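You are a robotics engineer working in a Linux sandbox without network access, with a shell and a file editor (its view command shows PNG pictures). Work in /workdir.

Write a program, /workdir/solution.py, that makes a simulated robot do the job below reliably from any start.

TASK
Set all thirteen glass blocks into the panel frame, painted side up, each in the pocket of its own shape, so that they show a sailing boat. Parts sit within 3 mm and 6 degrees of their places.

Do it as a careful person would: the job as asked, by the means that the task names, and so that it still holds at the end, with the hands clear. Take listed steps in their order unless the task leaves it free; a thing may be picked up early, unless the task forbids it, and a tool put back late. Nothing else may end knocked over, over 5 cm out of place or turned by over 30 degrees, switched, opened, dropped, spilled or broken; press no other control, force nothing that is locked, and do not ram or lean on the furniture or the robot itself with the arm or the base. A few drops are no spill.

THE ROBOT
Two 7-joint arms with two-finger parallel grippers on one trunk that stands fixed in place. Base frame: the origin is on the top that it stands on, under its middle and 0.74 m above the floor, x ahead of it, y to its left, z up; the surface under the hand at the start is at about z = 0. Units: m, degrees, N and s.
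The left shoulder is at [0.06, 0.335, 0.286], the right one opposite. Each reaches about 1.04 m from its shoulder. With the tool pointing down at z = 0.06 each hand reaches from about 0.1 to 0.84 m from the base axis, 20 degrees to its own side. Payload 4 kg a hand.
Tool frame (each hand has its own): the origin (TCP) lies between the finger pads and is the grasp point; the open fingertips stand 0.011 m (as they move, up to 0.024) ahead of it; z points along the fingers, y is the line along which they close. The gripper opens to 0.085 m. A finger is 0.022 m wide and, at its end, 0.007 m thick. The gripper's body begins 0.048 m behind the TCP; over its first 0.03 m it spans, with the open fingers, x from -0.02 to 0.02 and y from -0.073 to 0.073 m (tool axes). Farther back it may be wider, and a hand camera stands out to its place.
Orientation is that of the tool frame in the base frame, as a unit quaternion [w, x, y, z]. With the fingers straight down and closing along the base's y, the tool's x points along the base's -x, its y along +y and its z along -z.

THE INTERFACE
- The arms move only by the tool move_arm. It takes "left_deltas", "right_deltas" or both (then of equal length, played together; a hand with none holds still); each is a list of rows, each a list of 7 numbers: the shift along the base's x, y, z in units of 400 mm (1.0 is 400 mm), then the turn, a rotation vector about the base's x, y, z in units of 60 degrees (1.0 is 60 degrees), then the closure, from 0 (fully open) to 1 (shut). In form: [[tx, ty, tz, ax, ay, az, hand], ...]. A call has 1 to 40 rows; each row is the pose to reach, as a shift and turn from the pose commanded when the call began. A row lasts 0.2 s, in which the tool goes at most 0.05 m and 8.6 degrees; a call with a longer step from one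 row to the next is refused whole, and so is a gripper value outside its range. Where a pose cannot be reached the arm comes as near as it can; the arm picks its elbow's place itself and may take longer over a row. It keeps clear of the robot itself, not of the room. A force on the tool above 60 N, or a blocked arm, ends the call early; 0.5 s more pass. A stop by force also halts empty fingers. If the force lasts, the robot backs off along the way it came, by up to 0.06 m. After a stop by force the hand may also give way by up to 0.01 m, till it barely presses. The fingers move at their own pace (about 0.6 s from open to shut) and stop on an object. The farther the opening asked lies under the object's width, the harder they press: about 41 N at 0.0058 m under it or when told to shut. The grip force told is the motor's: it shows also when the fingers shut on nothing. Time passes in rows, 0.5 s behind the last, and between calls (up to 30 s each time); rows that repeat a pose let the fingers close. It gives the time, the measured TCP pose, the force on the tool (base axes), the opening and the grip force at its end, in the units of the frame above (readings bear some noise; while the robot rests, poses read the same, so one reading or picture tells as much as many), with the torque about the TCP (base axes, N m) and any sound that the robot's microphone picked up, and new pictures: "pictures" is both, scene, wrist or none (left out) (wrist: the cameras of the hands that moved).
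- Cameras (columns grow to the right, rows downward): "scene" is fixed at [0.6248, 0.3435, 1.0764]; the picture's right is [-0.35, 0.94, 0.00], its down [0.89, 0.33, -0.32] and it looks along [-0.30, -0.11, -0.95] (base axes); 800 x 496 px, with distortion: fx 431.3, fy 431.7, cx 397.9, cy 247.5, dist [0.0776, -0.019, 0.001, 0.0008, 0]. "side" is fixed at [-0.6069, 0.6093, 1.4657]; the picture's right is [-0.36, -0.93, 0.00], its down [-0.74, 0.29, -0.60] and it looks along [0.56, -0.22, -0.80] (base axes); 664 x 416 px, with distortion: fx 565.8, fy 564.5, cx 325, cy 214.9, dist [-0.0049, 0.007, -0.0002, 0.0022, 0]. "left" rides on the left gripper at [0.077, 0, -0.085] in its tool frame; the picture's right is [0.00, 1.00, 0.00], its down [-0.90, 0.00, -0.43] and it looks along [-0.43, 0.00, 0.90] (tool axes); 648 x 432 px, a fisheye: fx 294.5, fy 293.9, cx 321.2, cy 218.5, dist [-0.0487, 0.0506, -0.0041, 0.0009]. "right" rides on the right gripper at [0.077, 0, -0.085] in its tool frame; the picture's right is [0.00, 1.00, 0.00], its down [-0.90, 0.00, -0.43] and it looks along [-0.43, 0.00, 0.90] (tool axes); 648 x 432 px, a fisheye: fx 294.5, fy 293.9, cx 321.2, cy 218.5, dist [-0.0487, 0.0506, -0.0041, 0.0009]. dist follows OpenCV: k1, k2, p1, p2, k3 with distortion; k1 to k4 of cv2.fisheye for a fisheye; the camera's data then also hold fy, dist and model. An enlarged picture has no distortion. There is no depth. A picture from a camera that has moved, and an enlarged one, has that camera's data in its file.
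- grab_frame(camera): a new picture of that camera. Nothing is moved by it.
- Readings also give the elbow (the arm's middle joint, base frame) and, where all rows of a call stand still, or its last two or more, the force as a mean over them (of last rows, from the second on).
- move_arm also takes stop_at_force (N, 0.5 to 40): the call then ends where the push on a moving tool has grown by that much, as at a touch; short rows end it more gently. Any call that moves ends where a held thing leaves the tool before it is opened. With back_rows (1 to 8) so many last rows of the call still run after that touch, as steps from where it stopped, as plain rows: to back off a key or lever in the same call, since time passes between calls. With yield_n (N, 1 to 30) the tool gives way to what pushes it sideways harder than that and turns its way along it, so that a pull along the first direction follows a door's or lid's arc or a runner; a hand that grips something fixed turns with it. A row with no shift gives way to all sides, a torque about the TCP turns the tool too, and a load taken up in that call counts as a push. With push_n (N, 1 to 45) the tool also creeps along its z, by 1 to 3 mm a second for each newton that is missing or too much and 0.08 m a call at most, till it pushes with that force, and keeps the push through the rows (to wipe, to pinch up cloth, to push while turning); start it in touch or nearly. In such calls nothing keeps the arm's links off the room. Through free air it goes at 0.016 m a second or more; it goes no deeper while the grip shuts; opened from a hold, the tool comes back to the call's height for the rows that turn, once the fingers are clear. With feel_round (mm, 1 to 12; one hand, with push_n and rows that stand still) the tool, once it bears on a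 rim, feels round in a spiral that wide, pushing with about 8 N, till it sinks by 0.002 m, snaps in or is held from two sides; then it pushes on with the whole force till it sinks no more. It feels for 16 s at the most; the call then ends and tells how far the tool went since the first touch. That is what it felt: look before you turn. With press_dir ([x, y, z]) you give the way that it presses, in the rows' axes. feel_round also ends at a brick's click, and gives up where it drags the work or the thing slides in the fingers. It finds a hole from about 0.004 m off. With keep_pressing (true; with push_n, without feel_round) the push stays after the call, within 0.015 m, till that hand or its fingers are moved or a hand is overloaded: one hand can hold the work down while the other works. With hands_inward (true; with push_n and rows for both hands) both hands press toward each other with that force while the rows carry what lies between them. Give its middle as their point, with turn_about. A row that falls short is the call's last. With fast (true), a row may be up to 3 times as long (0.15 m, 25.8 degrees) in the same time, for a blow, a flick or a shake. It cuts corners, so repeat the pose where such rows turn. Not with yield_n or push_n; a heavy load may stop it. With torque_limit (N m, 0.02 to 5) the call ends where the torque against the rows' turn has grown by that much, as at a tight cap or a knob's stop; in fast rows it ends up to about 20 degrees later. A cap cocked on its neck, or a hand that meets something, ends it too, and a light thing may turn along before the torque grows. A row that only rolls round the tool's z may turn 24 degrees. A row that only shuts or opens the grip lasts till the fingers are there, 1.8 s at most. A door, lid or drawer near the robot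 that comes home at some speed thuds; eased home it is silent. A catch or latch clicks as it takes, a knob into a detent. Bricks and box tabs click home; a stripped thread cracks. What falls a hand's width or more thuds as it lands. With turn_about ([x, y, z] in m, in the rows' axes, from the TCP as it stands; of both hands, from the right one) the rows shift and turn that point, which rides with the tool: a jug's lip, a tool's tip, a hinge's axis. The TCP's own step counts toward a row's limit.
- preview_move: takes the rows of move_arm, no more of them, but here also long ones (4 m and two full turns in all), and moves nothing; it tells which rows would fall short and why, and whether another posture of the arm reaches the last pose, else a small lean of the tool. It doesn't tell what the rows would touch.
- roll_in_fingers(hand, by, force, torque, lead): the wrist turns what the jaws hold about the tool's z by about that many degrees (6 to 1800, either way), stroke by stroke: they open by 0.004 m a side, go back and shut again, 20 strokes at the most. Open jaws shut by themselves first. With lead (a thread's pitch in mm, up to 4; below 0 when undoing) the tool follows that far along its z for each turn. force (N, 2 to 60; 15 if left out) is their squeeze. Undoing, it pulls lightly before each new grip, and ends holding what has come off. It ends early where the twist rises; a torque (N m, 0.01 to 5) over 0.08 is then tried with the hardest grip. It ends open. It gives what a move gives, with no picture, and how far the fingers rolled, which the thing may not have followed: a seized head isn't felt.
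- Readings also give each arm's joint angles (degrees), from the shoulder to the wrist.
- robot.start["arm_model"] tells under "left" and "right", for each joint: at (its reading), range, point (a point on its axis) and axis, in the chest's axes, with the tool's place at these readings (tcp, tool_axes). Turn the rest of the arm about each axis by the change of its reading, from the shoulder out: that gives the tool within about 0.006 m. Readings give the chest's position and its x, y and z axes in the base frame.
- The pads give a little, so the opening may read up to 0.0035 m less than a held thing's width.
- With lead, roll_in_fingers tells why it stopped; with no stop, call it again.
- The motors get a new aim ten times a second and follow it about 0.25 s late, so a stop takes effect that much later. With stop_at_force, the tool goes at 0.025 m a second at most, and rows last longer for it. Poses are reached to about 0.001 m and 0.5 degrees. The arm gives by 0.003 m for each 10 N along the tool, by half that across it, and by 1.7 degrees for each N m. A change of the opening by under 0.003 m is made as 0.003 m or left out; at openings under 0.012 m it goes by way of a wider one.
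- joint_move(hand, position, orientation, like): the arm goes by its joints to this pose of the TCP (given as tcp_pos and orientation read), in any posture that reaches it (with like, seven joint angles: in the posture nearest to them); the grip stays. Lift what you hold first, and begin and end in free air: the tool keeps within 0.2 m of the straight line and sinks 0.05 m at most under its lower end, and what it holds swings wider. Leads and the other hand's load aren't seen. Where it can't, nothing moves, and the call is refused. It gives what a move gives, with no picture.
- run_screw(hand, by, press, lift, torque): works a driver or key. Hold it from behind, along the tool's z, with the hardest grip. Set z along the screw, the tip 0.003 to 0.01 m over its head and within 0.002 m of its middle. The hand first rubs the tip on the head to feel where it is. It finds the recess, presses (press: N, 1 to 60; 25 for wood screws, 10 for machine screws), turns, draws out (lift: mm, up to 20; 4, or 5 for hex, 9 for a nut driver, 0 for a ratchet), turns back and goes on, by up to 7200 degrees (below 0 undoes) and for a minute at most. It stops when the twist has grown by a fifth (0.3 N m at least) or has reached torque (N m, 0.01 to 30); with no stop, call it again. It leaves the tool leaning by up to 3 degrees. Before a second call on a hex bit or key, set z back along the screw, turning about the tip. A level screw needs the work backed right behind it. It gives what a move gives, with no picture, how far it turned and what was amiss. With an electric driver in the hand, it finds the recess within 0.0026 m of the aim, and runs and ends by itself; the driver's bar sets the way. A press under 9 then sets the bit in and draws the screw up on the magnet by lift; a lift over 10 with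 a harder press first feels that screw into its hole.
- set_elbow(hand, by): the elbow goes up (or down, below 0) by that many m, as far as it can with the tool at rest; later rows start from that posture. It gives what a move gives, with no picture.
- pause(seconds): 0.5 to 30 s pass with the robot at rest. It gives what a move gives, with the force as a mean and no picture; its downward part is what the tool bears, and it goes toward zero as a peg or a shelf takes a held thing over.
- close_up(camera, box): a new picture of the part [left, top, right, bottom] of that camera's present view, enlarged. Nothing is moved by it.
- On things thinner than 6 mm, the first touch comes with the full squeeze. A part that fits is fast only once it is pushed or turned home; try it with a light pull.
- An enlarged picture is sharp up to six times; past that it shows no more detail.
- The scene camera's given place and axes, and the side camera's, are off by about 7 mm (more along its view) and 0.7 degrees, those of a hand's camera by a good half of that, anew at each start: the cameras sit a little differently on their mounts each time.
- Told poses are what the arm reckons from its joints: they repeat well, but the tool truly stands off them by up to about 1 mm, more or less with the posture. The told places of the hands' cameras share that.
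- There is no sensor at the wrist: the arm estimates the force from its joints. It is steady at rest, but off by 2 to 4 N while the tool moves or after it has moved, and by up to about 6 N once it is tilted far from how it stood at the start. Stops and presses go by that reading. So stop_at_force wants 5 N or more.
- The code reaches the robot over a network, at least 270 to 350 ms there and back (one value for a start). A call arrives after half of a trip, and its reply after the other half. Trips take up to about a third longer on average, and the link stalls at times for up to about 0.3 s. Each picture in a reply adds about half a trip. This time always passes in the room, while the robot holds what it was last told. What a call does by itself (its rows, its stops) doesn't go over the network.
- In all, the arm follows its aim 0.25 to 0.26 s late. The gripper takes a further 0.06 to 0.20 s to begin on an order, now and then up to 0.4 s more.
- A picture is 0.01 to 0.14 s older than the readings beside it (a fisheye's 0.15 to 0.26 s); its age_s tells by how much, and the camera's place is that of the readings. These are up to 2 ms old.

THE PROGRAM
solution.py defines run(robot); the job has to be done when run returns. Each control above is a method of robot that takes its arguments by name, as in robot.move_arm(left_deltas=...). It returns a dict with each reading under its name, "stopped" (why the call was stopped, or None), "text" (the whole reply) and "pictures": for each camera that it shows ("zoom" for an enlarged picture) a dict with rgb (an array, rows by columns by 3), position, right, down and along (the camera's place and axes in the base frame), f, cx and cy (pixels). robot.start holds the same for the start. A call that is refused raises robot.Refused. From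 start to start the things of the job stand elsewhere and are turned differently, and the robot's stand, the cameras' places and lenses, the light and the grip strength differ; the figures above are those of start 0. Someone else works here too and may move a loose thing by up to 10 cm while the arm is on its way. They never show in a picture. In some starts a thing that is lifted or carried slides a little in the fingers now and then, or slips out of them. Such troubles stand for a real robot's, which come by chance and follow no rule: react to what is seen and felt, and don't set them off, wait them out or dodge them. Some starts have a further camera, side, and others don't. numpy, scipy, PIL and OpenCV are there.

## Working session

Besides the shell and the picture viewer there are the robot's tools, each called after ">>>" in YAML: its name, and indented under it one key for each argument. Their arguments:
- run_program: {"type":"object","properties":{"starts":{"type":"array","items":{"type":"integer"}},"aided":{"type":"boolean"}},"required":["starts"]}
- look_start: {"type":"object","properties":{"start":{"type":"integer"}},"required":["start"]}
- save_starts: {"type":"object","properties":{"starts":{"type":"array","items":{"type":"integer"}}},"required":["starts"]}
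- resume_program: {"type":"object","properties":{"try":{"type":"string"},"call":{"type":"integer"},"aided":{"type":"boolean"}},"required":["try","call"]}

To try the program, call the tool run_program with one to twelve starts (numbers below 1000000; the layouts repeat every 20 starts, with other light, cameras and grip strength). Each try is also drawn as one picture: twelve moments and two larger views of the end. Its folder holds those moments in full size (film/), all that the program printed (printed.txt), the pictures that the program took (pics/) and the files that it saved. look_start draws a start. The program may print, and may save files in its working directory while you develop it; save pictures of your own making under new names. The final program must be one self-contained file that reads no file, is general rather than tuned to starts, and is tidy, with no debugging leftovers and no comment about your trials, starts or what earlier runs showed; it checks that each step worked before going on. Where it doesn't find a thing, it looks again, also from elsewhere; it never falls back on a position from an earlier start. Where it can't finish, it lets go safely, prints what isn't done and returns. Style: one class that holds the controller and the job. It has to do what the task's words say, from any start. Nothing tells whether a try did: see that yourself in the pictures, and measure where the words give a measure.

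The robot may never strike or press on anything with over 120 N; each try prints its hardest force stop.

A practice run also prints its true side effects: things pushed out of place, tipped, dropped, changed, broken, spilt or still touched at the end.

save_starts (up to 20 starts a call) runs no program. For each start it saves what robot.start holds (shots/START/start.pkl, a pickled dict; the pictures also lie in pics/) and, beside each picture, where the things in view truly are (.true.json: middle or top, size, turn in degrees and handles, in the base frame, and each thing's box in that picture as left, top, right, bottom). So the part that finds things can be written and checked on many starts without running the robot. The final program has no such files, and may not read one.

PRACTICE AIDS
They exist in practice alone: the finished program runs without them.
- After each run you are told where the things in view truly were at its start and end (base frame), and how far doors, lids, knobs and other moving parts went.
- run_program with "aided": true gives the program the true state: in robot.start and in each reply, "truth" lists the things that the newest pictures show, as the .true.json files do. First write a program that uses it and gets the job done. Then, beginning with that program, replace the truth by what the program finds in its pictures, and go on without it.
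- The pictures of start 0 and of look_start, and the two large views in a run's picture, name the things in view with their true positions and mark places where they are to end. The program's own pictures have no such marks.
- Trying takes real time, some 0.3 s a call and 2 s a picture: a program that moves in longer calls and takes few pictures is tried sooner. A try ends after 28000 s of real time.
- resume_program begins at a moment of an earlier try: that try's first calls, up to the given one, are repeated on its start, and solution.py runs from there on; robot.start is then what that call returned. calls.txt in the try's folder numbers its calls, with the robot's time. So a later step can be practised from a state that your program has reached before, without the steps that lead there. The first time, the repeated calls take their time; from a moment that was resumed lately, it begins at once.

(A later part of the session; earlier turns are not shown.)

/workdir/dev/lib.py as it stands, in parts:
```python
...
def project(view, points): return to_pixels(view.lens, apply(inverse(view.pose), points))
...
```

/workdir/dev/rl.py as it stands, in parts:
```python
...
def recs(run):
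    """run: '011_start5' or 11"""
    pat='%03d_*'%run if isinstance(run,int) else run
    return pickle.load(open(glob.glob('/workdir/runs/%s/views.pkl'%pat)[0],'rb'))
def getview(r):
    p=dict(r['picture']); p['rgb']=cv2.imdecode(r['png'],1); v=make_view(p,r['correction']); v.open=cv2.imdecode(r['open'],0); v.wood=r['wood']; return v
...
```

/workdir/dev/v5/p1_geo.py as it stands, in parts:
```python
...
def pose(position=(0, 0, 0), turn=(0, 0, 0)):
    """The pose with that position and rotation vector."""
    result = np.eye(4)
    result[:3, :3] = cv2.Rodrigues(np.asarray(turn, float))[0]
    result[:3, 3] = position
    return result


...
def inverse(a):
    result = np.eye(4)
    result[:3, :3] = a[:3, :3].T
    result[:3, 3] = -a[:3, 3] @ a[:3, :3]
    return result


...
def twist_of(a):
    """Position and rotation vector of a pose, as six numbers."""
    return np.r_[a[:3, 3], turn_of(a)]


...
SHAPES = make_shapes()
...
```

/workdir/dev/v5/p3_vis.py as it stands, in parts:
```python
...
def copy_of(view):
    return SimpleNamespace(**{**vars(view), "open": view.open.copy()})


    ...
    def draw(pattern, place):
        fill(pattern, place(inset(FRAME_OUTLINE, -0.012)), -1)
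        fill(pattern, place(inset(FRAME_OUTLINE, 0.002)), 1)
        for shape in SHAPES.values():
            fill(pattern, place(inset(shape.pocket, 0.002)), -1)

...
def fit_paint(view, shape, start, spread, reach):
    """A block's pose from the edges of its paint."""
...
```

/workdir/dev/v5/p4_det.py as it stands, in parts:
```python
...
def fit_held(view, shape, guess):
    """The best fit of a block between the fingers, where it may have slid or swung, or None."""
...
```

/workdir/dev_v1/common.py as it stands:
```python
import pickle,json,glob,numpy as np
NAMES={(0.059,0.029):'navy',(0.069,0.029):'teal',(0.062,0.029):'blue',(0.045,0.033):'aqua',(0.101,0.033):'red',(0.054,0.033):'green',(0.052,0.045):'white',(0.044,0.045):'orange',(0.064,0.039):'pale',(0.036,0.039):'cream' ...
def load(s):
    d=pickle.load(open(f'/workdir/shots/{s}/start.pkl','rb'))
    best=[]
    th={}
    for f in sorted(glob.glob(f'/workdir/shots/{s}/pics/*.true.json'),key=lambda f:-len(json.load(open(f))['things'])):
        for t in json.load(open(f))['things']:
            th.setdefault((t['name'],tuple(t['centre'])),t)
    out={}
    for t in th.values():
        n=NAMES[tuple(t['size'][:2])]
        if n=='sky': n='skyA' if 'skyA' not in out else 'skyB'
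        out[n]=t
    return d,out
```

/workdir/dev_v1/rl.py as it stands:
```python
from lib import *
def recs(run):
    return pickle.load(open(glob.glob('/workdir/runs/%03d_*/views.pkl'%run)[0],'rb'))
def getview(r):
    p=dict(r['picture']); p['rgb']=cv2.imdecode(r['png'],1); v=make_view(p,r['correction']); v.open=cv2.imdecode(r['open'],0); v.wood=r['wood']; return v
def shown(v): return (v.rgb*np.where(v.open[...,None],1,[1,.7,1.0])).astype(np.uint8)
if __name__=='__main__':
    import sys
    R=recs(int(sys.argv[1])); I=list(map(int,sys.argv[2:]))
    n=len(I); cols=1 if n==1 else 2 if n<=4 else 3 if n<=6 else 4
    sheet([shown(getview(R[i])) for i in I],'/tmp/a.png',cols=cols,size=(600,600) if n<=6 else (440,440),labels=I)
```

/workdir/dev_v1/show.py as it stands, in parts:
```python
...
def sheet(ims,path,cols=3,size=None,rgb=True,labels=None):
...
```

```bash
cd /workdir/dev; cat rl.py | head -50; grep -n "def fit_held" -A48 p4_det.py; grep -n "def fall_for" -A25 p6_plan.py
```

```text
from lib import *
def recs(run):
    """run: '011_start5' or 11"""
    pat='%03d_*'%run if isinstance(run,int) else run
    return pickle.load(open(glob.glob('/workdir/runs/%s/views.pkl'%pat)[0],'rb'))
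def getview(r):
    p=dict(r['picture']); p['rgb']=cv2.imdecode(r['png'],1); v=make_view(p,r['correction']); v.open=cv2.imdecode(r['open'],0); v.wood=r['wood']; return v
def shown(v): return (v.rgb*np.where(v.open[...,None],1,[1,.7,1.0])).astype(np.uint8)
if __name__=='__main__':
    import sys
    R=recs(sys.argv[1]); I=list(map(int,sys.argv[2:]))
    n=len(I); cols=1 if n==1 else 2 if n<=4 else 3 if n<=6 else 4
    sheet([shown(getview(R[i])) for i in I],'/tmp/a.png',cols=cols,size=(700,700) if n<=4 else (600,600) if n<=6 else (440,440),labels=I)
97:def fit_held(view, shape, guess):
98-    """The best fit of a block between the fingers, where it may have slid or swung, or None."""
99-    def merit(fit):
100-        change = twist_of(inverse(guess) @ fit.pose)
101-        return (fit.support + 0.3 * min(fit.groups.values(), default=0)
102-                - 12 * np.linalg.norm(change[:3]) - 0.35 * min(np.linalg.norm(change[3:]), 0.2))
103-
104-    view = copy_of(view)
105-    view.open[:] = 1
106-    fits = [fit_paint(view, shape, guess, (0.002, 0.001, 0.0005, 0.006, 0.012, 0.006), 0.004)]
107-    slides = itertools.product((0, -0.006, 0.006), (0.004, 0, -0.004, -0.008), np.radians([0, -10, 10, -25, 25]))
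108-    for along, down, swing in () if is_whole(fits[0], 0.7) else slides:
109-        start = guess @ pose((along, 0, down - 0.005), (0, swing, 0)) @ pose((0, 0, 0.005))
110-        fits.append(fit_paint(view, shape, start, (0.004, 0.001, 0.002, 0.006, 0.05, 0.006), 0.004))
111-    fit = max(fits, key=merit)
112-    # Glare or a finger's shadow can wipe out one edge.
113-    return fit if fit.support > 0.6 and sum(part > 0.4 for part in fit.groups.values()) >= 3 else None
114-
115-
116-# ----------------------------------------------------------------------------- tumbled blocks
117-
118-EDGE_WAYS = 12
119-# The edges of a block and of its paint: the corners that each joins, and the faces that meet in it.
120-EDGE_ENDS, EDGE_FACES = np.array(
121-    [((first + i, first + (i + 1) % 4), faces)
122-     for i in range(4) for first, faces in ((0, (i, 4)), (4, (i, 5)), (8, (5, 5)))]
123-    + [((i, i + 4), (i, (i - 1) % 4)) for i in range(4)]).swapaxes(0, 1)
124-# How much an edge counts when none, one or both of its faces are turned to the camera.
125-EDGE_WEIGHTS = np.where(EDGE_ENDS[:, :1] < 8, (0, 1, 0.5), (0.25, 0, 0.7))
126-
127-
128-def edge_scorer(view, shape, blur):
129-    """A function that tells how well a block's edges lie on those of an enlarged view, for many poses at once."""
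130-    dx, dy = (cv2.Sobel(cv2.GaussianBlur(view.log, (0, 0), 0.8), -1, *order) for order in ((1, 0), (0, 1)))
131-    xx, xy, yy = (cv2.GaussianBlur((a * b).sum(2), (0, 0), 0.8) for a, b in ((dx, dx), (dx, dy), (dy, dy)))
132-    slope = np.sqrt(xx - yy + 2j * xy)
133-    slope *= 10 / max(np.median(np.abs(slope)), 0.01)
134-    plain = cv2.Canny(slope.real.astype(np.int16), slope.imag.astype(np.int16), 18, 32, L2gradient=True) == 0
135-    ways, scale = np.angle(slope * 1j) / np.pi * EDGE_WAYS, view.lens.focus[0] / view.pose[2, 3]
136-    answers = np.zeros((EDGE_WAYS, *plain.shape), np.float32)
137-    for way, answer in enumerate(answers):
138-        distance = cv2.distanceTransform(np.uint8(plain | ((ways - way + 1) % EDGE_WAYS > 2)), cv2.DIST_L2, 3)
139-        near = np.maximum(1 - (np.minimum(distance, 1000) / float(blur * scale)) ** 2, 0)
140-        # Among many edges, lying near one means little.
141-        near -= 0.7 * cv2.blur(near, (int((0.012 + 2 * blur) * scale),) * 2)
142-        answer[1:-1, 1:-1] = (near * view.open)[1:-1, 1:-1]
143-    marks = np.vstack([shape.corners, at_height(shape.paint, 0)])
144-
145-    def scores(poses):
107:def fall_for(shape, tool, bodies):
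108-    """How far above a tool pose in a pocket a block has to be let go, for the fingers to touch nothing."""
109-    return 0.001 - min(0, headroom(tool, hand_points(shape.width, shape.width + RELEASE_GAP), bodies, 0.001))
110-
111-
112-def upright_holds(shape, skews):
113-    """Holds from above a block's paint: on its parallel sides, or askew, so that it turns into the fingers.
114-
115-    A hold's `top` lies where the hand's axis meets the block, with y along the line on which the fingers close.
116-    """
117-    short = min(shape.body[:2], shape.body[2:], key=lambda side: np.ptp(side[:, 0]))
118-    middle = np.array([short[:, 0].mean() / 2, 0])
119-    holds = []
120-    for skew in np.radians(skews):
121-        x, y = turned(outline(shape.body - middle, 0.001, 0)[0], -skew).T
122-        holds.append(SimpleNamespace(
123-            top=flat_pose(*middle, 0, skew), span=2 * np.abs(y[np.abs(x) < 0.014]).max(), cost=3 * abs(skew)))
124-    return holds
125-
126-
127-def tumbled_holds(shape, source):
128-    """Holds from above a block in any attitude: on its parallel sides, or on its top and bottom."""
129-    middle, holds = BLOCK_MIDDLE[:3, 3], []
130-    distances = ((shape.corners - middle) @ shape.normals.T).max(0)
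131-    for across, span in zip(np.eye(3)[1:], (shape.width, BLOCK_HEIGHT)):
132-        up = source[2, :3] * (1 - across)
```

```bash
cd /workdir/dev; sed -n 270,392p p7_job.py
```

```text
        sightings = []
        for view in map(copy_of, views):
            hide(view, apply(self.frame, prism(FRAME_OUTLINE, -FRAME_TOP, 0.014 if self.seated else 0)), margin=1)
            sightings += search_blocks(view, names, self.table.min(0), self.table.max(0))
        self.places.update(share_out([
            each for each in sightings
            if depth_inside(self.table, each.pose[:2, 3]) > 0.02 and not self.is_mirage(each.name, each.pose)
            and all(apart(each.pose, place) > 0.028 for place in self.places.values())], names))

    def is_mirage(self, name, place):
        """Whether a block has been looked for in vain at a place more than once."""
        return sum(name == other and apart(place, where) < 0.02 for other, where in self.mirages) > 1

    def note(self, name, place):
        """Keeps the exact pose of a block, or counts it as seated."""
        self.places = {other: where for other, where in self.places.items()
                       if other != name and not is_near(where @ BLOCK_MIDDLE, place @ BLOCK_MIDDLE, 0.02, 181)}
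        if self.sits(name, place):
            self.seated.append(name)
        elif is_near(place, levelled(place, BLOCK_HEIGHT), 0.0025, 4):
            self.places[name] = levelled(place, BLOCK_HEIGHT)
        else:
            self.places[name] = place

    def on_frame(self, name, place):
        """Whether a block reaches over the frame."""
        edge = at_height(outline(SHAPES[name].body, 0.005, 0)[0], -BLOCK_HEIGHT / 2)
        return depth_inside(FRAME_OUTLINE, apply(inverse(self.frame) @ place, edge)).max() > 0.003

    def spot(self, view, name, guess, radius):
        """The exact pose of a block that lies level as guessed, or flat on the table nearby, or None.

        Other blocks that are seen flat on the table are noted, where no tumbled one is known to lie.
        """
        place = fit_resting(view, SHAPES[name], guess) if is_level(guess) else None
        if place is None and view.wood is not None:
            loose = [other for other in SHAPES if other not in self.seated]
            tumbled = [where for other, where in self.places.items() if other != name and not is_level(where)]
            for each in search_blocks(view, loose, guess[:2, 3] - radius, guess[:2, 3] + radius):
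                exact = fit_resting(view, SHAPES[each.name], each.pose)
                if exact is None or self.on_frame(each.name, exact) or any(apart(exact, at) < 0.03 for at in tumbled):
                    continue
                if each.name == name:
                    place = exact
                else:
                    self.note(each.name, exact)
        return place

    def look_for(self, name, guess, radius=WIDE_RADIUS):
        """Looks for a block round the pose that it last had, from several sides; in doubt, again more closely."""
        self.places.pop(name, None)
        views, headings, sightings, place = [], [], [], None
        while place is None and len(views) < 3 and (arm := self.look_at(self.workers, guess[:3, 3], 0.26, headings)):
            headings.append(arm.heading)
            view, frame = self.zoom(arm, ring(guess[:3, 3], radius)), self.frame
            if self.track_frame(view) and views:
                view.pose, self.frame = frame @ inverse(self.frame) @ view.pose, frame
            views.append(view)
            if (seen := self.spot(view, name, guess, radius)) is not None:
                place = next((seen for before in sightings if is_near(before, seen, 0.0025, 3)), None)
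                sightings.append(seen)
        if place is None and len(views) > 1:
            hunch, score = fit_tumbled(views, SHAPES[name], guess[:3, 3], radius, list(self.known_places().values()))
            if score > 0.43:
                place = hunch
            elif score > 0.36 and radius > CLOSE_RADIUS and not sightings:
                return self.look_for(name, hunch, CLOSE_RADIUS)
        if place is None and sightings:
            place = sightings[-1]
        if place is None:
            self.mirages.append((name, guess))
        else:
            self.note(name, place)
        return place is not None

    def verify(self, arm, name, guess, margin):
        """Measures a block from where the hand is. If it is not seen there, looks for it and returns False."""
        shape = SHAPES[name]
        view = self.zoom(arm, ring(guess[:3, 3], shape.radius + margin))
        place = self.spot(view, name, guess, shape.radius + margin) if is_level(guess) else None
        if place is None and (not is_level(guess) or guess[2, 3] > SEATED_TOP + 0.003):
            place = refit_tumbled(view, shape, guess)
        if place is None:
            self.look_for(name, guess)
            return False
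        if apart(place, self.frame) < 0.17:
            hide(view, apply(place, shape.corners))
            self.track_frame(view)
        self.note(name, place)
        return True

    def search(self, name):
        """Looks for a missing block on the table round the frame, and then closely on the frame and beside it."""
        for views in itertools.islice(self.sweep(self.frame[:3, 3]), 12):
            self.survey(views)
            if name in self.places:
                return True
        corners = [self.frame @ pose((*corner, 0)) for corner in FRAME_OUTLINE]
        return any(self.look_for(name, guess) for guess in [self.seats(name)[0], *corners])

    # ------------------------------------------------------------------------- planning

    def seats(self, name):
        """The poses in which a block sits in its pocket."""
        return [self.frame @ SHAPES[name].seat @ pose(turn=(0, 0, turn)) for turn in SHAPES[name].symmetries]

    def sits(self, name, place):
        return any(is_near(place, seat, 0.0025, 4) for seat in self.seats(name))

    def known_places(self):
        return {**self.places, **{name: self.seats(name)[0] for name in self.seated}}

    def bodies(self, without):
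        """The footprints of all that stands on the table, but for one block."""
        return [footprint(self.frame, FRAME_CORNERS)] + [
            footprint(place, SHAPES[name].corners) for name, place in self.known_places().items() if name != without]

    def is_blocked(self, name):
        """Whether another block lies in or over a block's pocket."""
        points = np.vstack([outline(SHAPES[name].body * part, 0.005, 0)[0] for part in (1, 0.5)])
        return headroom(self.seats(name)[0], at_height(points, -0.01), self.bodies(name), 0.001) < 0

    def usable_grips(self, name, source, kinds, suits):
```

```bash
cd /workdir/dev; cat > t_h6.py <<'E'
from rl import *
import sys
R=recs(sys.argv[1])
print(R[37].keys())
E
OMP_NUM_THREADS=1 python3 t_h6.py 021_start138; OMP_NUM_THREADS=1 python3 rl.py 021_start138 37 38 41 52; sed -n 1,96p p4_det.py
```

```text
dict_keys(['call', 'cam', 'wide', 'picture', 'correction', 'wood', 'png', 'open', 'frame', 'places', 'seated', 'table', 'arms', 'truth'])

def colour_gap(colours, tone, brightness=0.3):
    """The squared distance of colours from a paint's tone, in units of its usual scatter."""
    strength = np.hypot(tone[1], tone[2])
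    spread = np.array([brightness, 0.04 + 0.1 * strength, 0.03 + 0.05 * strength], np.float32)
    return (((colours - tone.astype(np.float32)) / spread) ** 2).sum(-1)


def search_blocks(view, names, low, high, z=BLOCK_HEIGHT, step=0.002):
    """Rough sightings of level painted tops at one height: each a name, a pose and a score (0 to 1)."""
    top = top_view(view, low, high, z, step)
    colours = tones(top.log) - view.wood.astype(np.float32)
    core, sightings = 2 * round(0.007 / step) + 1, []
    for name in names:
        shape = SHAPES[name]
        like = np.exp(-colour_gap(colours, shape.tone) / 8) * top.seen
        wide = 2 * round((shape.radius + 0.02) / step) + 1
        inner = cv2.blur(like, (core, core))
        answer = (inner - cv2.blur(like, (wide, wide))) * (inner > 0.45)
        for _ in range(3):
            _, height, _, place = cv2.minMaxLoc(answer)
            if height < 0.25:
                break
            cv2.circle(answer, place, round(1.5 * shape.radius / step), 0, -1)
            sightings.append(match_block(top, colours, shape, np.array(place), core // 2))
    return [sighting for sighting in sightings if sighting.score > 0.3]


def match_block(top, colours, shape, place, core):
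    """Lays a shape over the patch of even colour around one place of a top view."""
    def around(half):
        first = np.maximum(place - half, 0)
        return first, np.s_[first[1]:place[1] + half + 1, first[0]:place[0] + half + 1]

    def draw(pattern, placed):
        fill(pattern, placed(inset(shape.paint, -0.008)), -1)
        fill(pattern, placed(inset(shape.paint, -0.4 * top.step)), 0)
        fill(pattern, placed(inset(shape.paint, 0.6 * top.step)), 1)

    tone = np.median(colours[around(core)[1]].reshape(-1, 3), 0)
    first, window = around(round((2 * shape.radius + 0.01) / top.step))
    like = np.exp(-colour_gap(colours[window], tone, brightness=0.1) / 12)
    like = ((like - 0.5) * top.seen[window]).astype(np.float32)
    patch = SimpleNamespace(low=top.low + first * top.step, step=top.step, z=top.z)
    radius = shape.radius + 0.01
    _, rough = best_match(like, patch, draw, radius, np.radians(np.arange(0, 360, 7.5)))
    score, found = best_match(like, patch, draw, radius, yaw_of(rough) + np.radians([-5, -2.5, 0, 2.5, 5]))
    return SimpleNamespace(name=shape.name, pose=found, score=score - 0.02 * colour_gap(tone, shape.tone))


def share_out(sightings, names):
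    """Gives each name the pose of one sighting, so that no place has two names and the scores are highest."""
    spots = []
    for sighting in sorted(sightings, key=lambda each: -each.score):
        spot = next((spot for spot in spots if apart(spot[0].pose, sighting.pose) < 0.028), None)
        if spot is None:
            spots.append([sighting])
        elif all(each.name != sighting.name for each in spot):
            spot.append(sighting)
    best = {(names.index(each.name), column): each for column, spot in enumerate(spots) for each in spot}
    gains = np.zeros((len(names), len(spots)))
    for cell, sighting in best.items():
        gains[cell] = max(sighting.score - 0.45, 0)
    return {best[cell].name: best[cell].pose
            for cell in zip(*linear_sum_assignment(gains, maximize=True)) if gains[cell] > 0}


def spot_frame(view, middle, radius, angles, filled=()):
    """The best fit of the frame near a point, guessed from its lattice and from the blocks set in it."""
    low, high = middle[:2] - radius - 0.16, middle[:2] + radius + 0.16
    guesses = [search_frame(view, low, high, angles)[1]]
    seen = sorted(search_blocks(view, filled, low, high, SEATED_TOP), key=lambda each: -each.score)
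    guesses += [each.pose @ inverse(SHAPES[each.name].seat) for each in seen[:5]]
    fits = [fit_frame(view, guess, (0.01, 0.01, 0.006, 0.01, 0.01, 0.06), 0.008, filled) for guess in guesses]
    return max(fits, key=lambda fit: fit.support * fit.count)


def fit_frame_widely(view, guess):
    """The best fit of the empty frame in a close view whose camera may be well off its told place."""
    spread, fits = (0.01, 0.01, 0.005, 0.015, 0.015, 0.04), []
    for shift in sorted(itertools.product((0, -0.014, 0.014), repeat=3), key=np.linalg.norm):
        rough = fit_frame(view, shifted(guess, shift), spread, 0.012)
        fits.append(fit_frame(view, rough.pose, spread, 0.004))
        if fits[-1].support > 0.9:
            break
    return max(fits, key=lambda fit: fit.support * fit.count)


def fit_resting(view, shape, guess):
    """The exact pose of a block that lies about as guessed, or None."""
    fit = fit_paint(view, shape, guess, (0.004, 0.004, 0.001, 0.008, 0.008, 0.1), 0.003)
    same_plane = abs(fit.pose[2, 3] - guess[2, 3]) < 0.0025 and fit.pose[:3, 2] @ guess[:3, 2] > 0.998
    # Above the table a block may well lie aslant, so its edges have to fit better.
    return fit.pose if is_whole(fit, 0.25 if guess[2, 3] < BLOCK_HEIGHT + 0.003 else 0.55) and same_plane else None
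```

View /tmp/a.png

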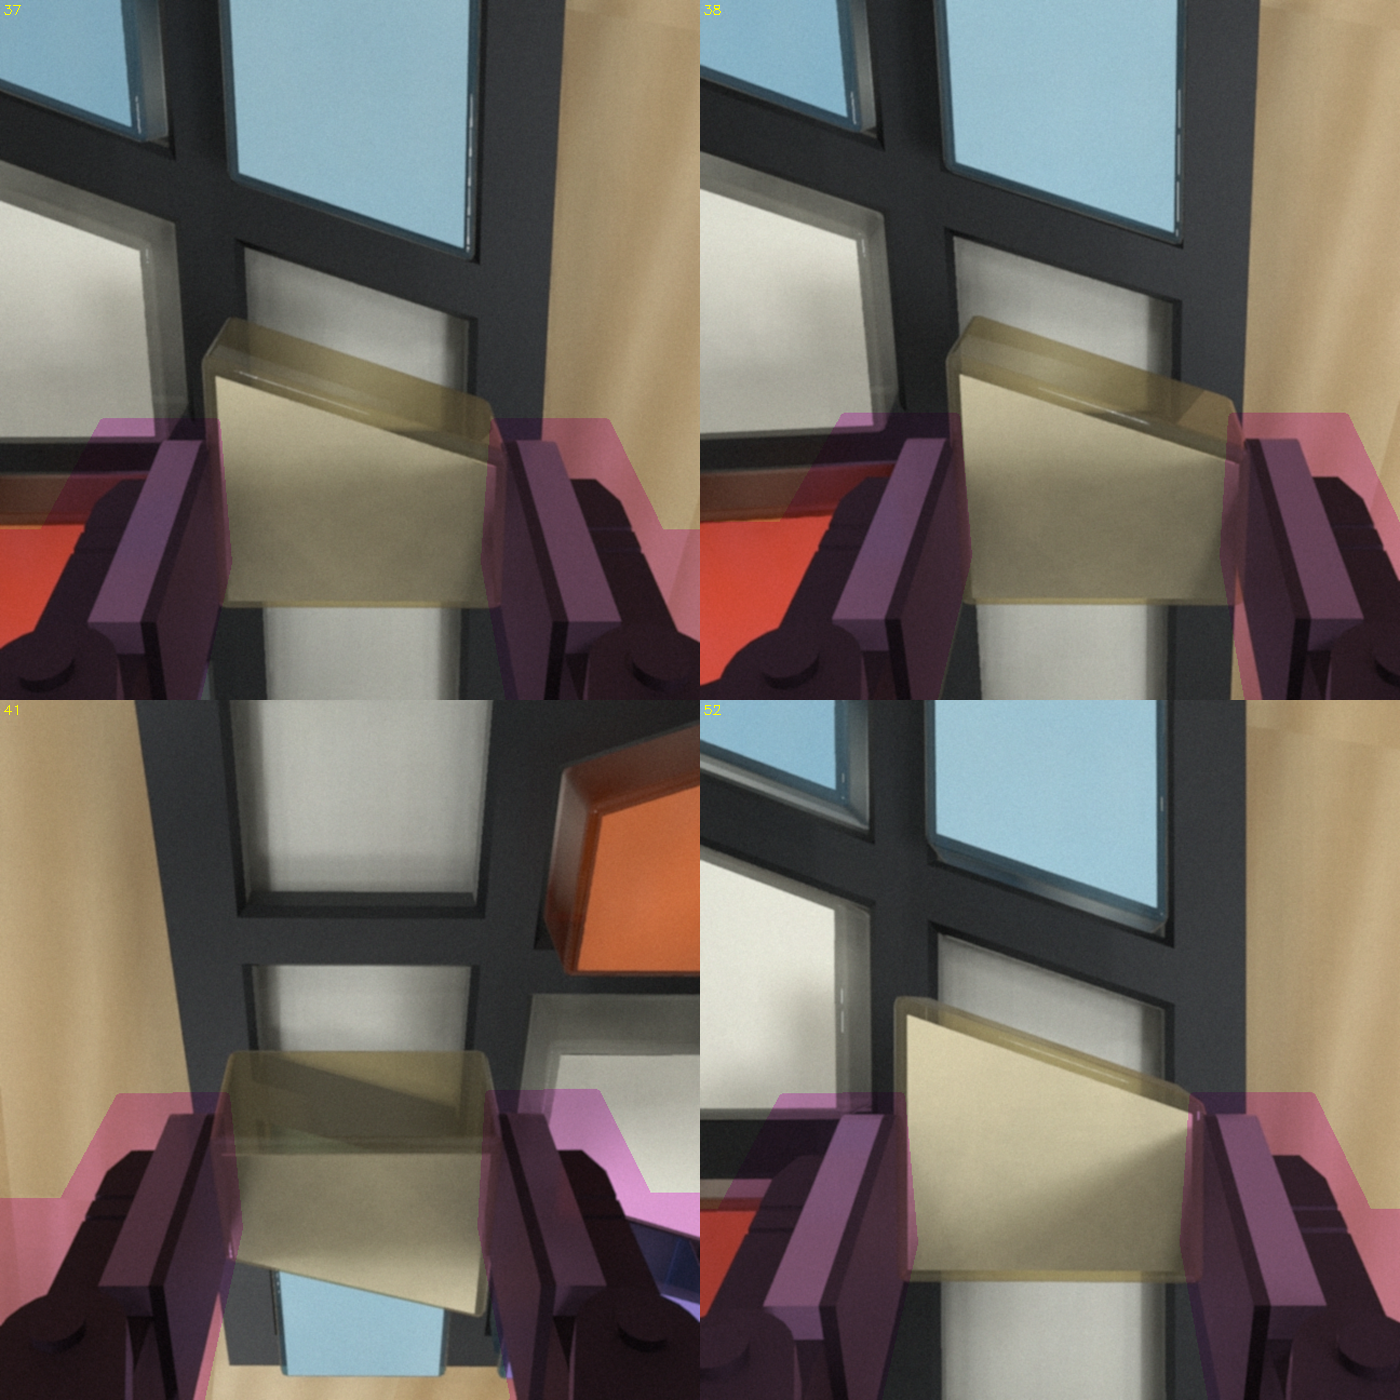

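```bash
cd /workdir/dev; cat t_h5.py; grep -n "def fit_paint" -B2 -A45 p3_vis.py; grep -n "def is_whole" -A8 p3_vis.py p4_det.py
```

```text
from drops import *
H=[h for h in pickle.load(open('held.pkl','rb')) if h['run']!='018_start100' and h['k']==0]+[h for h in pickle.load(open('held_old.pkl','rb')) if h['k']==0 and not h['run'].startswith('015')]
def d(a,b): t=twist_of(inverse(a)@b); return np.r_[t[:3]*1000,np.degrees(t[3:])].round(1)
n=0
for i,h in list(enumerate(H))[int(sys.argv[1])::2]:
    v=getview(h['rec']); sh=SHAPES[h['name']]
    f=fit_held(v,sh,h['guess'])
    if f is None: print(i,h['run'],h['v'],h['name'],'None'); continue
    e=d(h['guess'],f.pose); sure=is_whole(f,.7) or is_near(f.pose,h['guess'],.003,3)
    if not sure or np.linalg.norm(e[:3])>3 or np.linalg.norm(e[3:])>3: print(i,h['run'],h['v'],h['name'],'sure' if sure else 'DOUBT','%.2f %.2f'%(f.support,min(f.groups.values())),e)
193-
194-
195:def fit_paint(view, shape, start, spread, reach):
196-    """A block's pose from the edges of its paint."""
197-    points, normals, sides = outline(shape.paint, 0.0015, 0.002)
198-
199-    def edges(camera):
200-        slant = ((camera[:2] - points) * normals).sum(1) / camera[2]
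201-        # Seen flatly, a far edge blends into the glass rim behind it, and a near one shows its thickness.
202-        rim = 0.0006 * (slant > 0.4)
203-        return (np.column_stack([points - rim[:, None] * normals, -PAINT_THICKNESS * (slant < 0)]),
204-                at_height(normals, 0), sides, rim + PAINT_THICKNESS / 2 * np.maximum(-slant - 0.4, 0))
205-
206-    return fit_edges(view, start, edges, spread, reach, contrast=5, by_colour=True)
207-
208-
209-def is_firm(fit):
210-    """Whether a fit of the frame rests on edges both along and across its rows."""
211-    along, across = ([part for group, part in fit.groups.items() if group % 2 == odd] for odd in (0, 1))
212-    return fit.support > 0.5 and max(along, default=0) > 0.45 and max(across, default=0) > 0.45
213-
214-
215-def is_whole(fit, weakest=0.5):
216-    """Whether a fit of a block has found all four edges of its paint, the weakest along this share of its length."""
217-    return len(fit.groups) == 4 and min(fit.groups.values()) > weakest and fit.support > 0.55 + weakest / 2
218-
219-
220-def solve_mount(sights, frame):
221-    """A hand camera's correction and the frame's pose, from sights of it, and the worst sight's miss (1 is usual).
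222-
223-    A sight is the camera's told pose and the frame's pose as seen from the camera.
224-    """
225-    def unpack(numbers):
226-        return pose(numbers[:3], numbers[3:6]), levelled(frame, FRAME_TOP) @ flat_pose(*numbers[6:8], 0, numbers[8])
227-
228-    def misses(numbers):
229-        correction, place = unpack(numbers)
230-        seen = [twist_of(inverse(place) @ told @ correction @ local) for told, local in sights]
231-        return np.r_[(seen / np.repeat((3e-4, 2e-3), 3)).ravel(), numbers / np.repeat((0.003, 0.008, 0.02), 3)]
232-
233-    best = least_squares(misses, np.zeros(9), x_scale=1e-3)
234-    return *unpack(best.x), np.abs(best.fun[:-9]).max()
p3_vis.py:215:def is_whole(fit, weakest=0.5):
p3_vis.py-216-    """Whether a fit of a block has found all four edges of its paint, the weakest along this share of its length."""
p3_vis.py-217-    return len(fit.groups) == 4 and min(fit.groups.values()) > weakest and fit.support > 0.55 + weakest / 2
p3_vis.py-218-
p3_vis.py-219-
p3_vis.py-220-def solve_mount(sights, frame):
p3_vis.py-221-    """A hand camera's correction and the frame's pose, from sights of it, and the worst sight's miss (1 is usual).
p3_vis.py-222-
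p3_vis.py-223-    A sight is the camera's told pose and the frame's pose as seen from the camera.
```

```bash
cd /workdir/dev; grep -n "^def " p3_vis.py; sed -n 1,110p p3_vis.py
```

```text
4:def make_view(picture, correction):
16:def hide(view, corners, margin=3):
28:def copy_of(view):
32:def is_open(view, pixels):
36:def top_view(view, low, high, z, step):
48:def tones(log):
54:def wood_tone(view):
65:def fill(image, polygon, value):
69:def turned(polygon, angle):
73:def best_match(image, top, draw, radius, angles):
89:def search_frame(view, low, high, angles):
102:def find_edges(view, pixels, across, reach, by_colour):
126:def fit_edges(view, start, edges, spread, reach, contrast, by_colour=False):
170:def fit_frame(view, start, spread, reach, filled=()):
195:def fit_paint(view, shape, start, spread, reach):
209:def is_firm(fit):
215:def is_whole(fit, weakest=0.5):
220:def solve_mount(sights, frame):

# ----------------------------------------------------------------------------- vision

def make_view(picture, correction):
    """A picture with its corrected camera pose, and its colours as logarithms."""
    rgb = np.asarray(picture["rgb"], np.float32)
    view = SimpleNamespace(lens=lens_of(picture), told=told_pose(picture), rgb=rgb, wood=None)
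    view.pose = view.told @ correction
    view.log = np.log(cv2.GaussianBlur(rgb, (0, 0), 0.7) + 8)
    view.open = np.ones(rgb.shape[:2], np.uint8)
    if view.lens.fisheye:
        view.open = cv2.erode((rgb.max(2) > 3).astype(np.uint8), np.ones((5, 5), np.uint8))
    return view


def hide(view, corners, margin=3):
    """Marks the part of a view that a convex body covers."""
    local = apply(inverse(view.pose), corners)
    if view.lens.fisheye:
        local = ((local[:, None] + local[None]) / 2).reshape(-1, 3)
    local = local[local[:, 2] > 0.005]
    if len(local) >= 3:
        hull = cv2.convexHull(np.clip(to_pixels(view.lens, local), -9000, 9000).astype(np.int32))
        cv2.fillConvexPoly(view.open, hull, 0)
        cv2.polylines(view.open, [hull], True, 0, 2 * margin)


def copy_of(view):
    return SimpleNamespace(**{**vars(view), "open": view.open.copy()})


def is_open(view, pixels):
    return sample(view.open, np.atleast_2d(pixels)[None] if pixels.ndim < 3 else pixels) > 0


def top_view(view, low, high, z, step):
    """The view's colours as seen from above on a level plane. Rows run along y, columns along x."""
    xs, ys = np.arange(low[0], high[0], step), np.arange(low[1], high[1], step)
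    grid = np.stack([*np.meshgrid(xs, ys), np.full((len(ys), len(xs)), z)], -1).astype(np.float32)
    local = apply(inverse(view.pose).astype(np.float32), grid)
    pixels = to_pixels(view.lens, local)
    seen = (local[..., 2] > 0.3 * np.linalg.norm(local, axis=-1)) & (sample(view.open, pixels) > 0)
    seen &= ((pixels > 1) & (pixels < view.lens.size - 2)).all(-1)
    return SimpleNamespace(log=sample(view.log, pixels), seen=seen, low=np.asarray(low), step=step, z=z,
                           grid=grid)


def tones(log):
    """Brightness, warmth and greenness of logarithmic colours."""
    red, green, blue = np.moveaxis(log, -1, 0)
    return np.stack([(red + green + blue) / 3, red - blue, green - (red + blue) / 2], -1)


def wood_tone(view):
    """The tones of the table in a view, or None where it shows too little of it."""
    colours = tones(view.log[::4, ::4][view.open[::4, ::4] > 0])
    colours = colours[(colours[:, 0] > 4) & (colours[:, 1] > 0.2) & (colours[:, 1] < 1.1)
                      & (np.abs(colours[:, 2] - 0.05) < 0.2)]
    if len(colours) < 300:
        return None
    warm = np.percentile(colours[:, 1], 80)
    return np.median(colours[np.abs(colours[:, 1] - warm) < 0.1], 0)


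def fill(image, polygon, value):
    cv2.fillConvexPoly(image, np.round(polygon * 16).astype(np.int32), value, cv2.LINE_8, 4)


def turned(polygon, angle):
    return polygon @ np.array([[np.cos(angle), np.sin(angle)], [-np.sin(angle), np.cos(angle)]])


def best_match(image, top, draw, radius, angles):
    """Where a drawn pattern answers best in a top view: its score and its pose."""
    half = int(radius / top.step) + 2
    padded = cv2.copyMakeBorder(image, half, half, half, half, cv2.BORDER_CONSTANT, value=0)
    best = (-np.inf, None)
    for angle in angles:
        pattern = np.zeros((2 * half + 1,) * 2, np.float32)
        draw(pattern, lambda polygon: turned(polygon, angle) / top.step + half)
        for part in (pattern > 0, pattern < 0):
            pattern[part] /= np.abs(pattern[part]).sum()
        _, score, _, place = cv2.minMaxLoc(cv2.matchTemplate(padded, pattern, cv2.TM_CCORR))
        if score > best[0]:
            best = (score, flat_pose(*(top.low + np.array(place) * top.step), top.z, angle))
    return best


def search_frame(view, low, high, angles):
    """The frame's rough pose in a view, from its dark lattice, and how well it stands out (0 to 1)."""
    def draw(pattern, place):
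        fill(pattern, place(inset(FRAME_OUTLINE, -0.012)), -1)
        fill(pattern, place(inset(FRAME_OUTLINE, 0.002)), 1)
        for shape in SHAPES.values():
            fill(pattern, place(inset(shape.pocket, 0.002)), -1)

    top = top_view(view, low, high, FRAME_TOP, 0.004)
    dark = np.clip((view.wood[0] - 0.45 - tones(top.log)[..., 0]) / 0.4, 0, 1) - 0.5
    return best_match((dark * top.seen).astype(np.float32), top, draw, 0.18, angles)


def find_edges(view, pixels, across, reach, by_colour):
    """The sharpest step to a brighter or an even colour along each direction: its offset and its strength."""
    steps = np.arange(-reach - 1.5, reach + 1.6, 0.5)
    along = across[:, ::-1] * [1, -1]
    line = pixels[:, None] + across[:, None] * steps[:, None]
    colours = sum(sample(view.rgb, line + along[:, None] * side) for side in (-2, -1, 0, 1, 2)) / 5
    profile = colours.mean(2)
    if by_colour:
        inner = colours[:, -3:].mean(1, keepdims=True)
```

```bash
cd /workdir/dev; sed -n 102,168p p3_vis.py; cat > t_h6.py <<'E'
from rl import *
import sys
R=recs('021_start138')
def d(a,b): t=twist_of(inverse(a)@b); return np.r_[t[:3]*1000,np.degrees(t[3:])].round(1)
ims=[]
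sh=SHAPES['cream']
for i,g in ((37,(4.8,0,13.2,0,172)),(41,(4.8,0,13.2,180,172)),(45,(7.9,0,12.5,0,164)),(52,(10.8,0,11.4,0,156))):
    r=R[i]; v=getview(r)
    if i==37: print(r['arms'].keys() if isinstance(r['arms'],dict) else r['arms'])
    break
E
OMP_NUM_THREADS=1 python3 t_h6.py; grep -n "held.pkl" *.py | head
```

```text
def find_edges(view, pixels, across, reach, by_colour):
    """The sharpest step to a brighter or an even colour along each direction: its offset and its strength."""
    steps = np.arange(-reach - 1.5, reach + 1.6, 0.5)
    along = across[:, ::-1] * [1, -1]
    line = pixels[:, None] + across[:, None] * steps[:, None]
    colours = sum(sample(view.rgb, line + along[:, None] * side) for side in (-2, -1, 0, 1, 2)) / 5
    profile = colours.mean(2)
    if by_colour:
        inner = colours[:, -3:].mean(1, keepdims=True)
        profile = -np.linalg.norm(colours - inner, axis=2)
        if reach > 2.5:
            # Whatever lies beyond the first clear change of colour does not count.
            profile = np.maximum(profile, -0.2 * (inner.max(2) + 20))
            profile = np.minimum.accumulate(profile[:, ::-1], axis=1)[:, ::-1]
    profile = cv2.GaussianBlur(np.ascontiguousarray(profile), (5, 1), 1.0)
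    slope = profile[:, 2:] - profile[:, :-2]
    steps = steps[1:-1]
    rows = np.arange(len(slope))
    peak = (slope * (1 - 0.4 * (steps / steps[-1]) ** 2))[:, 1:-1].argmax(1) + 1
    before, at, after = slope[rows, peak - 1], slope[rows, peak], slope[rows, peak + 1]
    offset = steps[peak] + 0.25 * np.clip((before - after) / np.minimum(before - 2 * at + after, -1e-6), -2, 2)
    return offset, np.where((peak > 1) & (peak < len(steps) - 2), at, 0)


def fit_edges(view, start, edges, spread, reach, contrast, by_colour=False):
    """Refines a thing's pose on edges that get brighter along their normals.

    `edges` gives points, normals, group numbers and leeways in the thing's frame for a camera
    position there. `spread` is how far the pose may plausibly lie from `start`, as a twist.
    """
    to_camera, current, spread = inverse(view.pose), start, np.asarray(spread, float)
    fit = SimpleNamespace(pose=start, support=0.0, count=0, groups={})
    for fraction in (1, 0.7, 0.4, 0.2, 0):
        relative = to_camera @ current
        points, normals, groups, leeway = edges(inverse(relative)[:3, 3])
        pixels, stepped, beside = (to_pixels(view.lens, apply(relative, points + 1e-3 * shift))
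                                   for shift in (0, normals, np.cross(normals, (0, 0, 1))))
        across = (beside - pixels)[:, ::-1] * [1, -1]
        across /= np.linalg.norm(across, axis=1)[:, None] + 1e-9
        scale = ((stepped - pixels) * across).sum(1) * 1e3
        across *= np.where(scale < 0, -1, 1)[:, None]
        keep = ((pixels > 4) & (pixels < view.lens.size - 5)).all(1) & is_open(view, pixels)[0]
        if keep.sum() < 12:
            return fit
        points, pixels, across, groups = points[keep], pixels[keep], across[keep], groups[keep]
        window = float(np.clip(fraction * reach * np.median(np.abs(scale[keep])), 2, 40))
        leeway = np.abs(leeway * scale)[keep]
        stride = across * (1 + leeway / window)[:, None]
        offset, strength = find_edges(view, pixels, stride, window, by_colour)
        found, clear = pixels + stride * offset[:, None], strength > contrast
        tolerance = max(0.5, window / 5) + leeway
        for _ in range(3):
            relative = to_camera @ current
            pixels = to_pixels(view.lens, apply(relative, points))
            miss = ((found - pixels) * across).sum(1)
            nudges = np.concatenate([np.broadcast_to(np.eye(3)[:, None], (3, len(points), 3)),
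                                     np.cross(np.eye(3)[:, None], points)]) * 1e-5
            slopes = ((to_pixels(view.lens, apply(relative, points + nudges)) - pixels) * across).sum(-1) * 1e5
            trust = clear / (1 + (miss / tolerance) ** 2) / (2 * tolerance) ** 2
            step = np.linalg.solve((slopes * trust) @ slopes.T + np.diag(spread ** -2),
                                   slopes @ (trust * miss) - twist_of(inverse(start) @ current) / spread ** 2)
            current = current @ pose(step[:3], step[3:])
    good = clear & (np.abs(miss) < leeway + 0.9)
    return SimpleNamespace(
        pose=current, support=good.mean(), count=int(good.sum()),
        groups={int(group): float(good[groups == group].mean()) for group in np.unique(groups)})

dict_keys(['left', 'right'])
mkheld.py:16:pickle.dump(out,open('held.pkl','wb')); print(len(out))
t_h4.py:2:H=pickle.load(open('held.pkl','rb'))
t_h5.py:2:H=[h for h in pickle.load(open('held.pkl','rb')) if h['run']!='018_start100' and h['k']==0]+[h for h in pickle.load(open('held_old.pkl','rb')) if h['k']==0 and not h['run'].startswith('015')]
```

```bash
cd /workdir/dev; cat mkheld.py; cat > t_h6.py <<'E'
from rl import *
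import sys
R=recs('021_start138')
def d(a,b): t=twist_of(inverse(a)@b); return np.r_[t[:3]*1000,np.degrees(t[3:])].round(1)
print(R[37]['arms']['right'])
E
OMP_NUM_THREADS=1 python3 t_h6.py; cat lib.py | head -60
```

```text
from drops import *
out=[]
for f in sorted(sum((glob.glob('/workdir/runs/%s*/trace.txt'%p) for p in sys.argv[1:]),[])):
    run=f.split('/')[-2]; R=recs(run); v=None; grip=None; pend=None
    for l in open(f):
        t=l[11:].strip()
        m=re.match(r'insert (left|right) (.*?) <(\S+) (\S+) (\S+) y(\S+) t(\S+)>',t)
        if m: arm,name=m.group(1),m.group(2); g=[float(x) for x in m.groups()[2:]]; k=0
        m=re.match(r'transfer .* kind=\[(.*?)\]',t)
        if m: kind=list(eval(m.group(1))); kind=kind if len(kind)==4 else [0]+kind
        m=re.match(r'view (\d+)',t)
        if m: v=int(m.group(1))
        if t.startswith('= fit_held'):
            G=pose(np.array(g[:3])/1000)@pose(turn=(0,0,np.radians(kind[1])))@pose(turn=(np.radians(kind[3]),np.radians(kind[2]),0))@POINTING_DOWN
            out.append(dict(run=run,v=v,name=name,guess=R[v]['arms'][arm][0]@inverse(G),k=k,rec=R[v],res=t)); k+=1
pickle.dump(out,open('held.pkl','wb')); print(len(out))
(array([[ 0.151, -0.988,  0.018,  0.238],
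       [-0.978, -0.152, -0.142,  0.123],
       [ 0.143,  0.004, -0.99 ,  0.08 ],
       [ 0.   ,  0.   ,  0.   ,  1.   ]]), array([ 1.463,  0.777,  0.387,  1.539, -0.234,  1.004, -2.44 ]), 0.0388)
import glob,os,pickle,json
for _f in sorted(glob.glob('/workdir/dev/p[0-9]*_*.py')): exec(compile(open(_f).read(),_f,'exec'))
from common import load
from show import sheet
np.set_printoptions(precision=3,suppress=True,linewidth=170)
TN={'skyA':'left sky','skyB':'right sky','pale':'pale blue'}
NAMES=list(SHAPES)
def project(view, points): return to_pixels(view.lens, apply(inverse(view.pose), points))
def tpose(name,t):
    if name=='frame': return flat_pose(*t['centre'][:2],FRAME_TOP,np.radians(t['yaw']))
    b=SHAPES[name].body; c=(b.min(0)+b.max(0))/2
    return flat_pose(*t['centre'][:2],t['foot_top_z'][1],np.radians(t['yaw']))@pose((-c[0],-c[1],0))
def truth(s):
    d,th=load(s)
    return d,{TN.get(n,n):tpose(TN.get(n,n),t) for n,t in th.items()}
def rawview(p): return SimpleNamespace(lens=lens_of(p),pose=told_pose(p),rgb=p['rgb'])
def draw(im,view,poly,T,col=(255,0,255),z=0,k=1):
    pts=outline(poly,0.01,0)[0]; uv=(project(view,apply(T,at_height(pts,z)))+.5)*k-.5
    cv2.polylines(im,[np.round(np.clip(uv,-3000,3000)*16).astype(np.int32)],True,col,1,cv2.LINE_AA,4)
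def chest_of(d):
    c=pose(d['chest position']); c[:3,:3]=Rotation.from_matrix(np.array(d['chest axes']).T).as_matrix(); return c
def tool_of(r,h):
    t=pose(r[h+'_tcp_pos']); t[:3,:3]=Rotation.from_quat(np.roll(r[h+'_orientation'],-1)).as_matrix(); return t
```

```bash
cd /workdir/dev; export OMP_NUM_THREADS=1; cp held.pkl held_018.pkl; python3 mkheld.py 019 020 021; cat > t_h7.py <<'E'
from drops import *
H=pickle.load(open('held.pkl','rb'))
def d(a,b): t=twist_of(inverse(a)@b); return np.r_[t[:3]*1000,np.degrees(t[3:])].round(1)
ims=[]
for i,h in enumerate(H):
    if h['run']=='021_start138' and h['name']=='cream' and h['k']==0:
        v=getview(h['rec']); sh=SHAPES[h['name']]
        vv=copy_of(v); vv.open[:]=1
        f0=fit_paint(vv,sh,h['guess'],(0.002, 0.001, 0.0005, 0.006, 0.012, 0.006), 0.004)
        f=fit_held(v,sh,h['guess'])
        print(i,h['v'],'first %.2f'%f0.support,{k:round(x,2) for k,x in f0.groups.items()},d(h['guess'],f0.pose),'best %.2f'%f.support,{k:round(x,2) for k,x in f.groups.items()},d(h['guess'],f.pose))
        im=np.ascontiguousarray((v.rgb*1.5).clip(0,255).astype(np.uint8)); k=2
        im=cv2.resize(im,None,fx=k,fy=k,interpolation=cv2.INTER_CUBIC)
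        draw(im,v,sh.paint,h['guess'],(0,255,0),k=k); draw(im,v,sh.paint,f.pose,(255,0,255),k=k)
        c=(project(v,f.pose[:3,3][None])[0]*k).astype(int); 
        ims.append(im[max(0,c[1]-300):c[1]+300,max(0,c[0]-300):c[0]+300])
sheet(ims[:4],'/tmp/a.png',cols=2,size=(700,700))
E
python3 t_h7.py
```

```text
459
408 37 first 0.83 {0: 1.0, 1: 0.91, 2: 0.08, 3: 1.0} [ 0.2  0.6 -0.1  0.  -0.2  0. ] best 0.91 {0: 1.0, 1: 0.87, 2: 0.69, 3: 1.0} [-1.   1.2  3.   0.   3.1 -0.3]
410 41 first 0.87 {0: 0.95, 1: 0.96, 2: 0.31, 3: 1.0} [-1.3  0.2  0.2  0.  -0.7 -0.2] best 0.91 {0: 0.95, 1: 0.96, 2: 0.62, 3: 1.0} [ 1.8  0.8  3.2 -0.  -3.2 -0. ]
412 45 first 0.82 {0: 1.0, 1: 0.91, 2: 0.0, 3: 1.0} [-0.4  0.3 -0.3  0.1 -0.2 -0.3] best 0.93 {0: 1.0, 1: 0.91, 2: 0.69, 3: 1.0} [-1.1  0.9  3.1  0.   3.8 -0.6]
414 49 first 0.84 {0: 1.0, 1: 0.96, 2: 0.08, 3: 1.0} [-1.3  0.3 -0.4  0.  -0.2 -0. ] best 0.94 {0: 1.0, 1: 0.87, 2: 0.85, 3: 1.0} [-2.7  1.   3.   0.   3.4 -0.4]
415 52 first 0.88 {0: 1.0, 1: 0.83, 2: 0.54, 3: 1.0} [-0.4  0.3 -1.1  0.1  0.4 -0.3] best 0.89 {0: 1.0, 1: 0.87, 2: 0.54, 3: 1.0} [-0.4  0.3 -1.2  0.1  0.2 -0.3]
```

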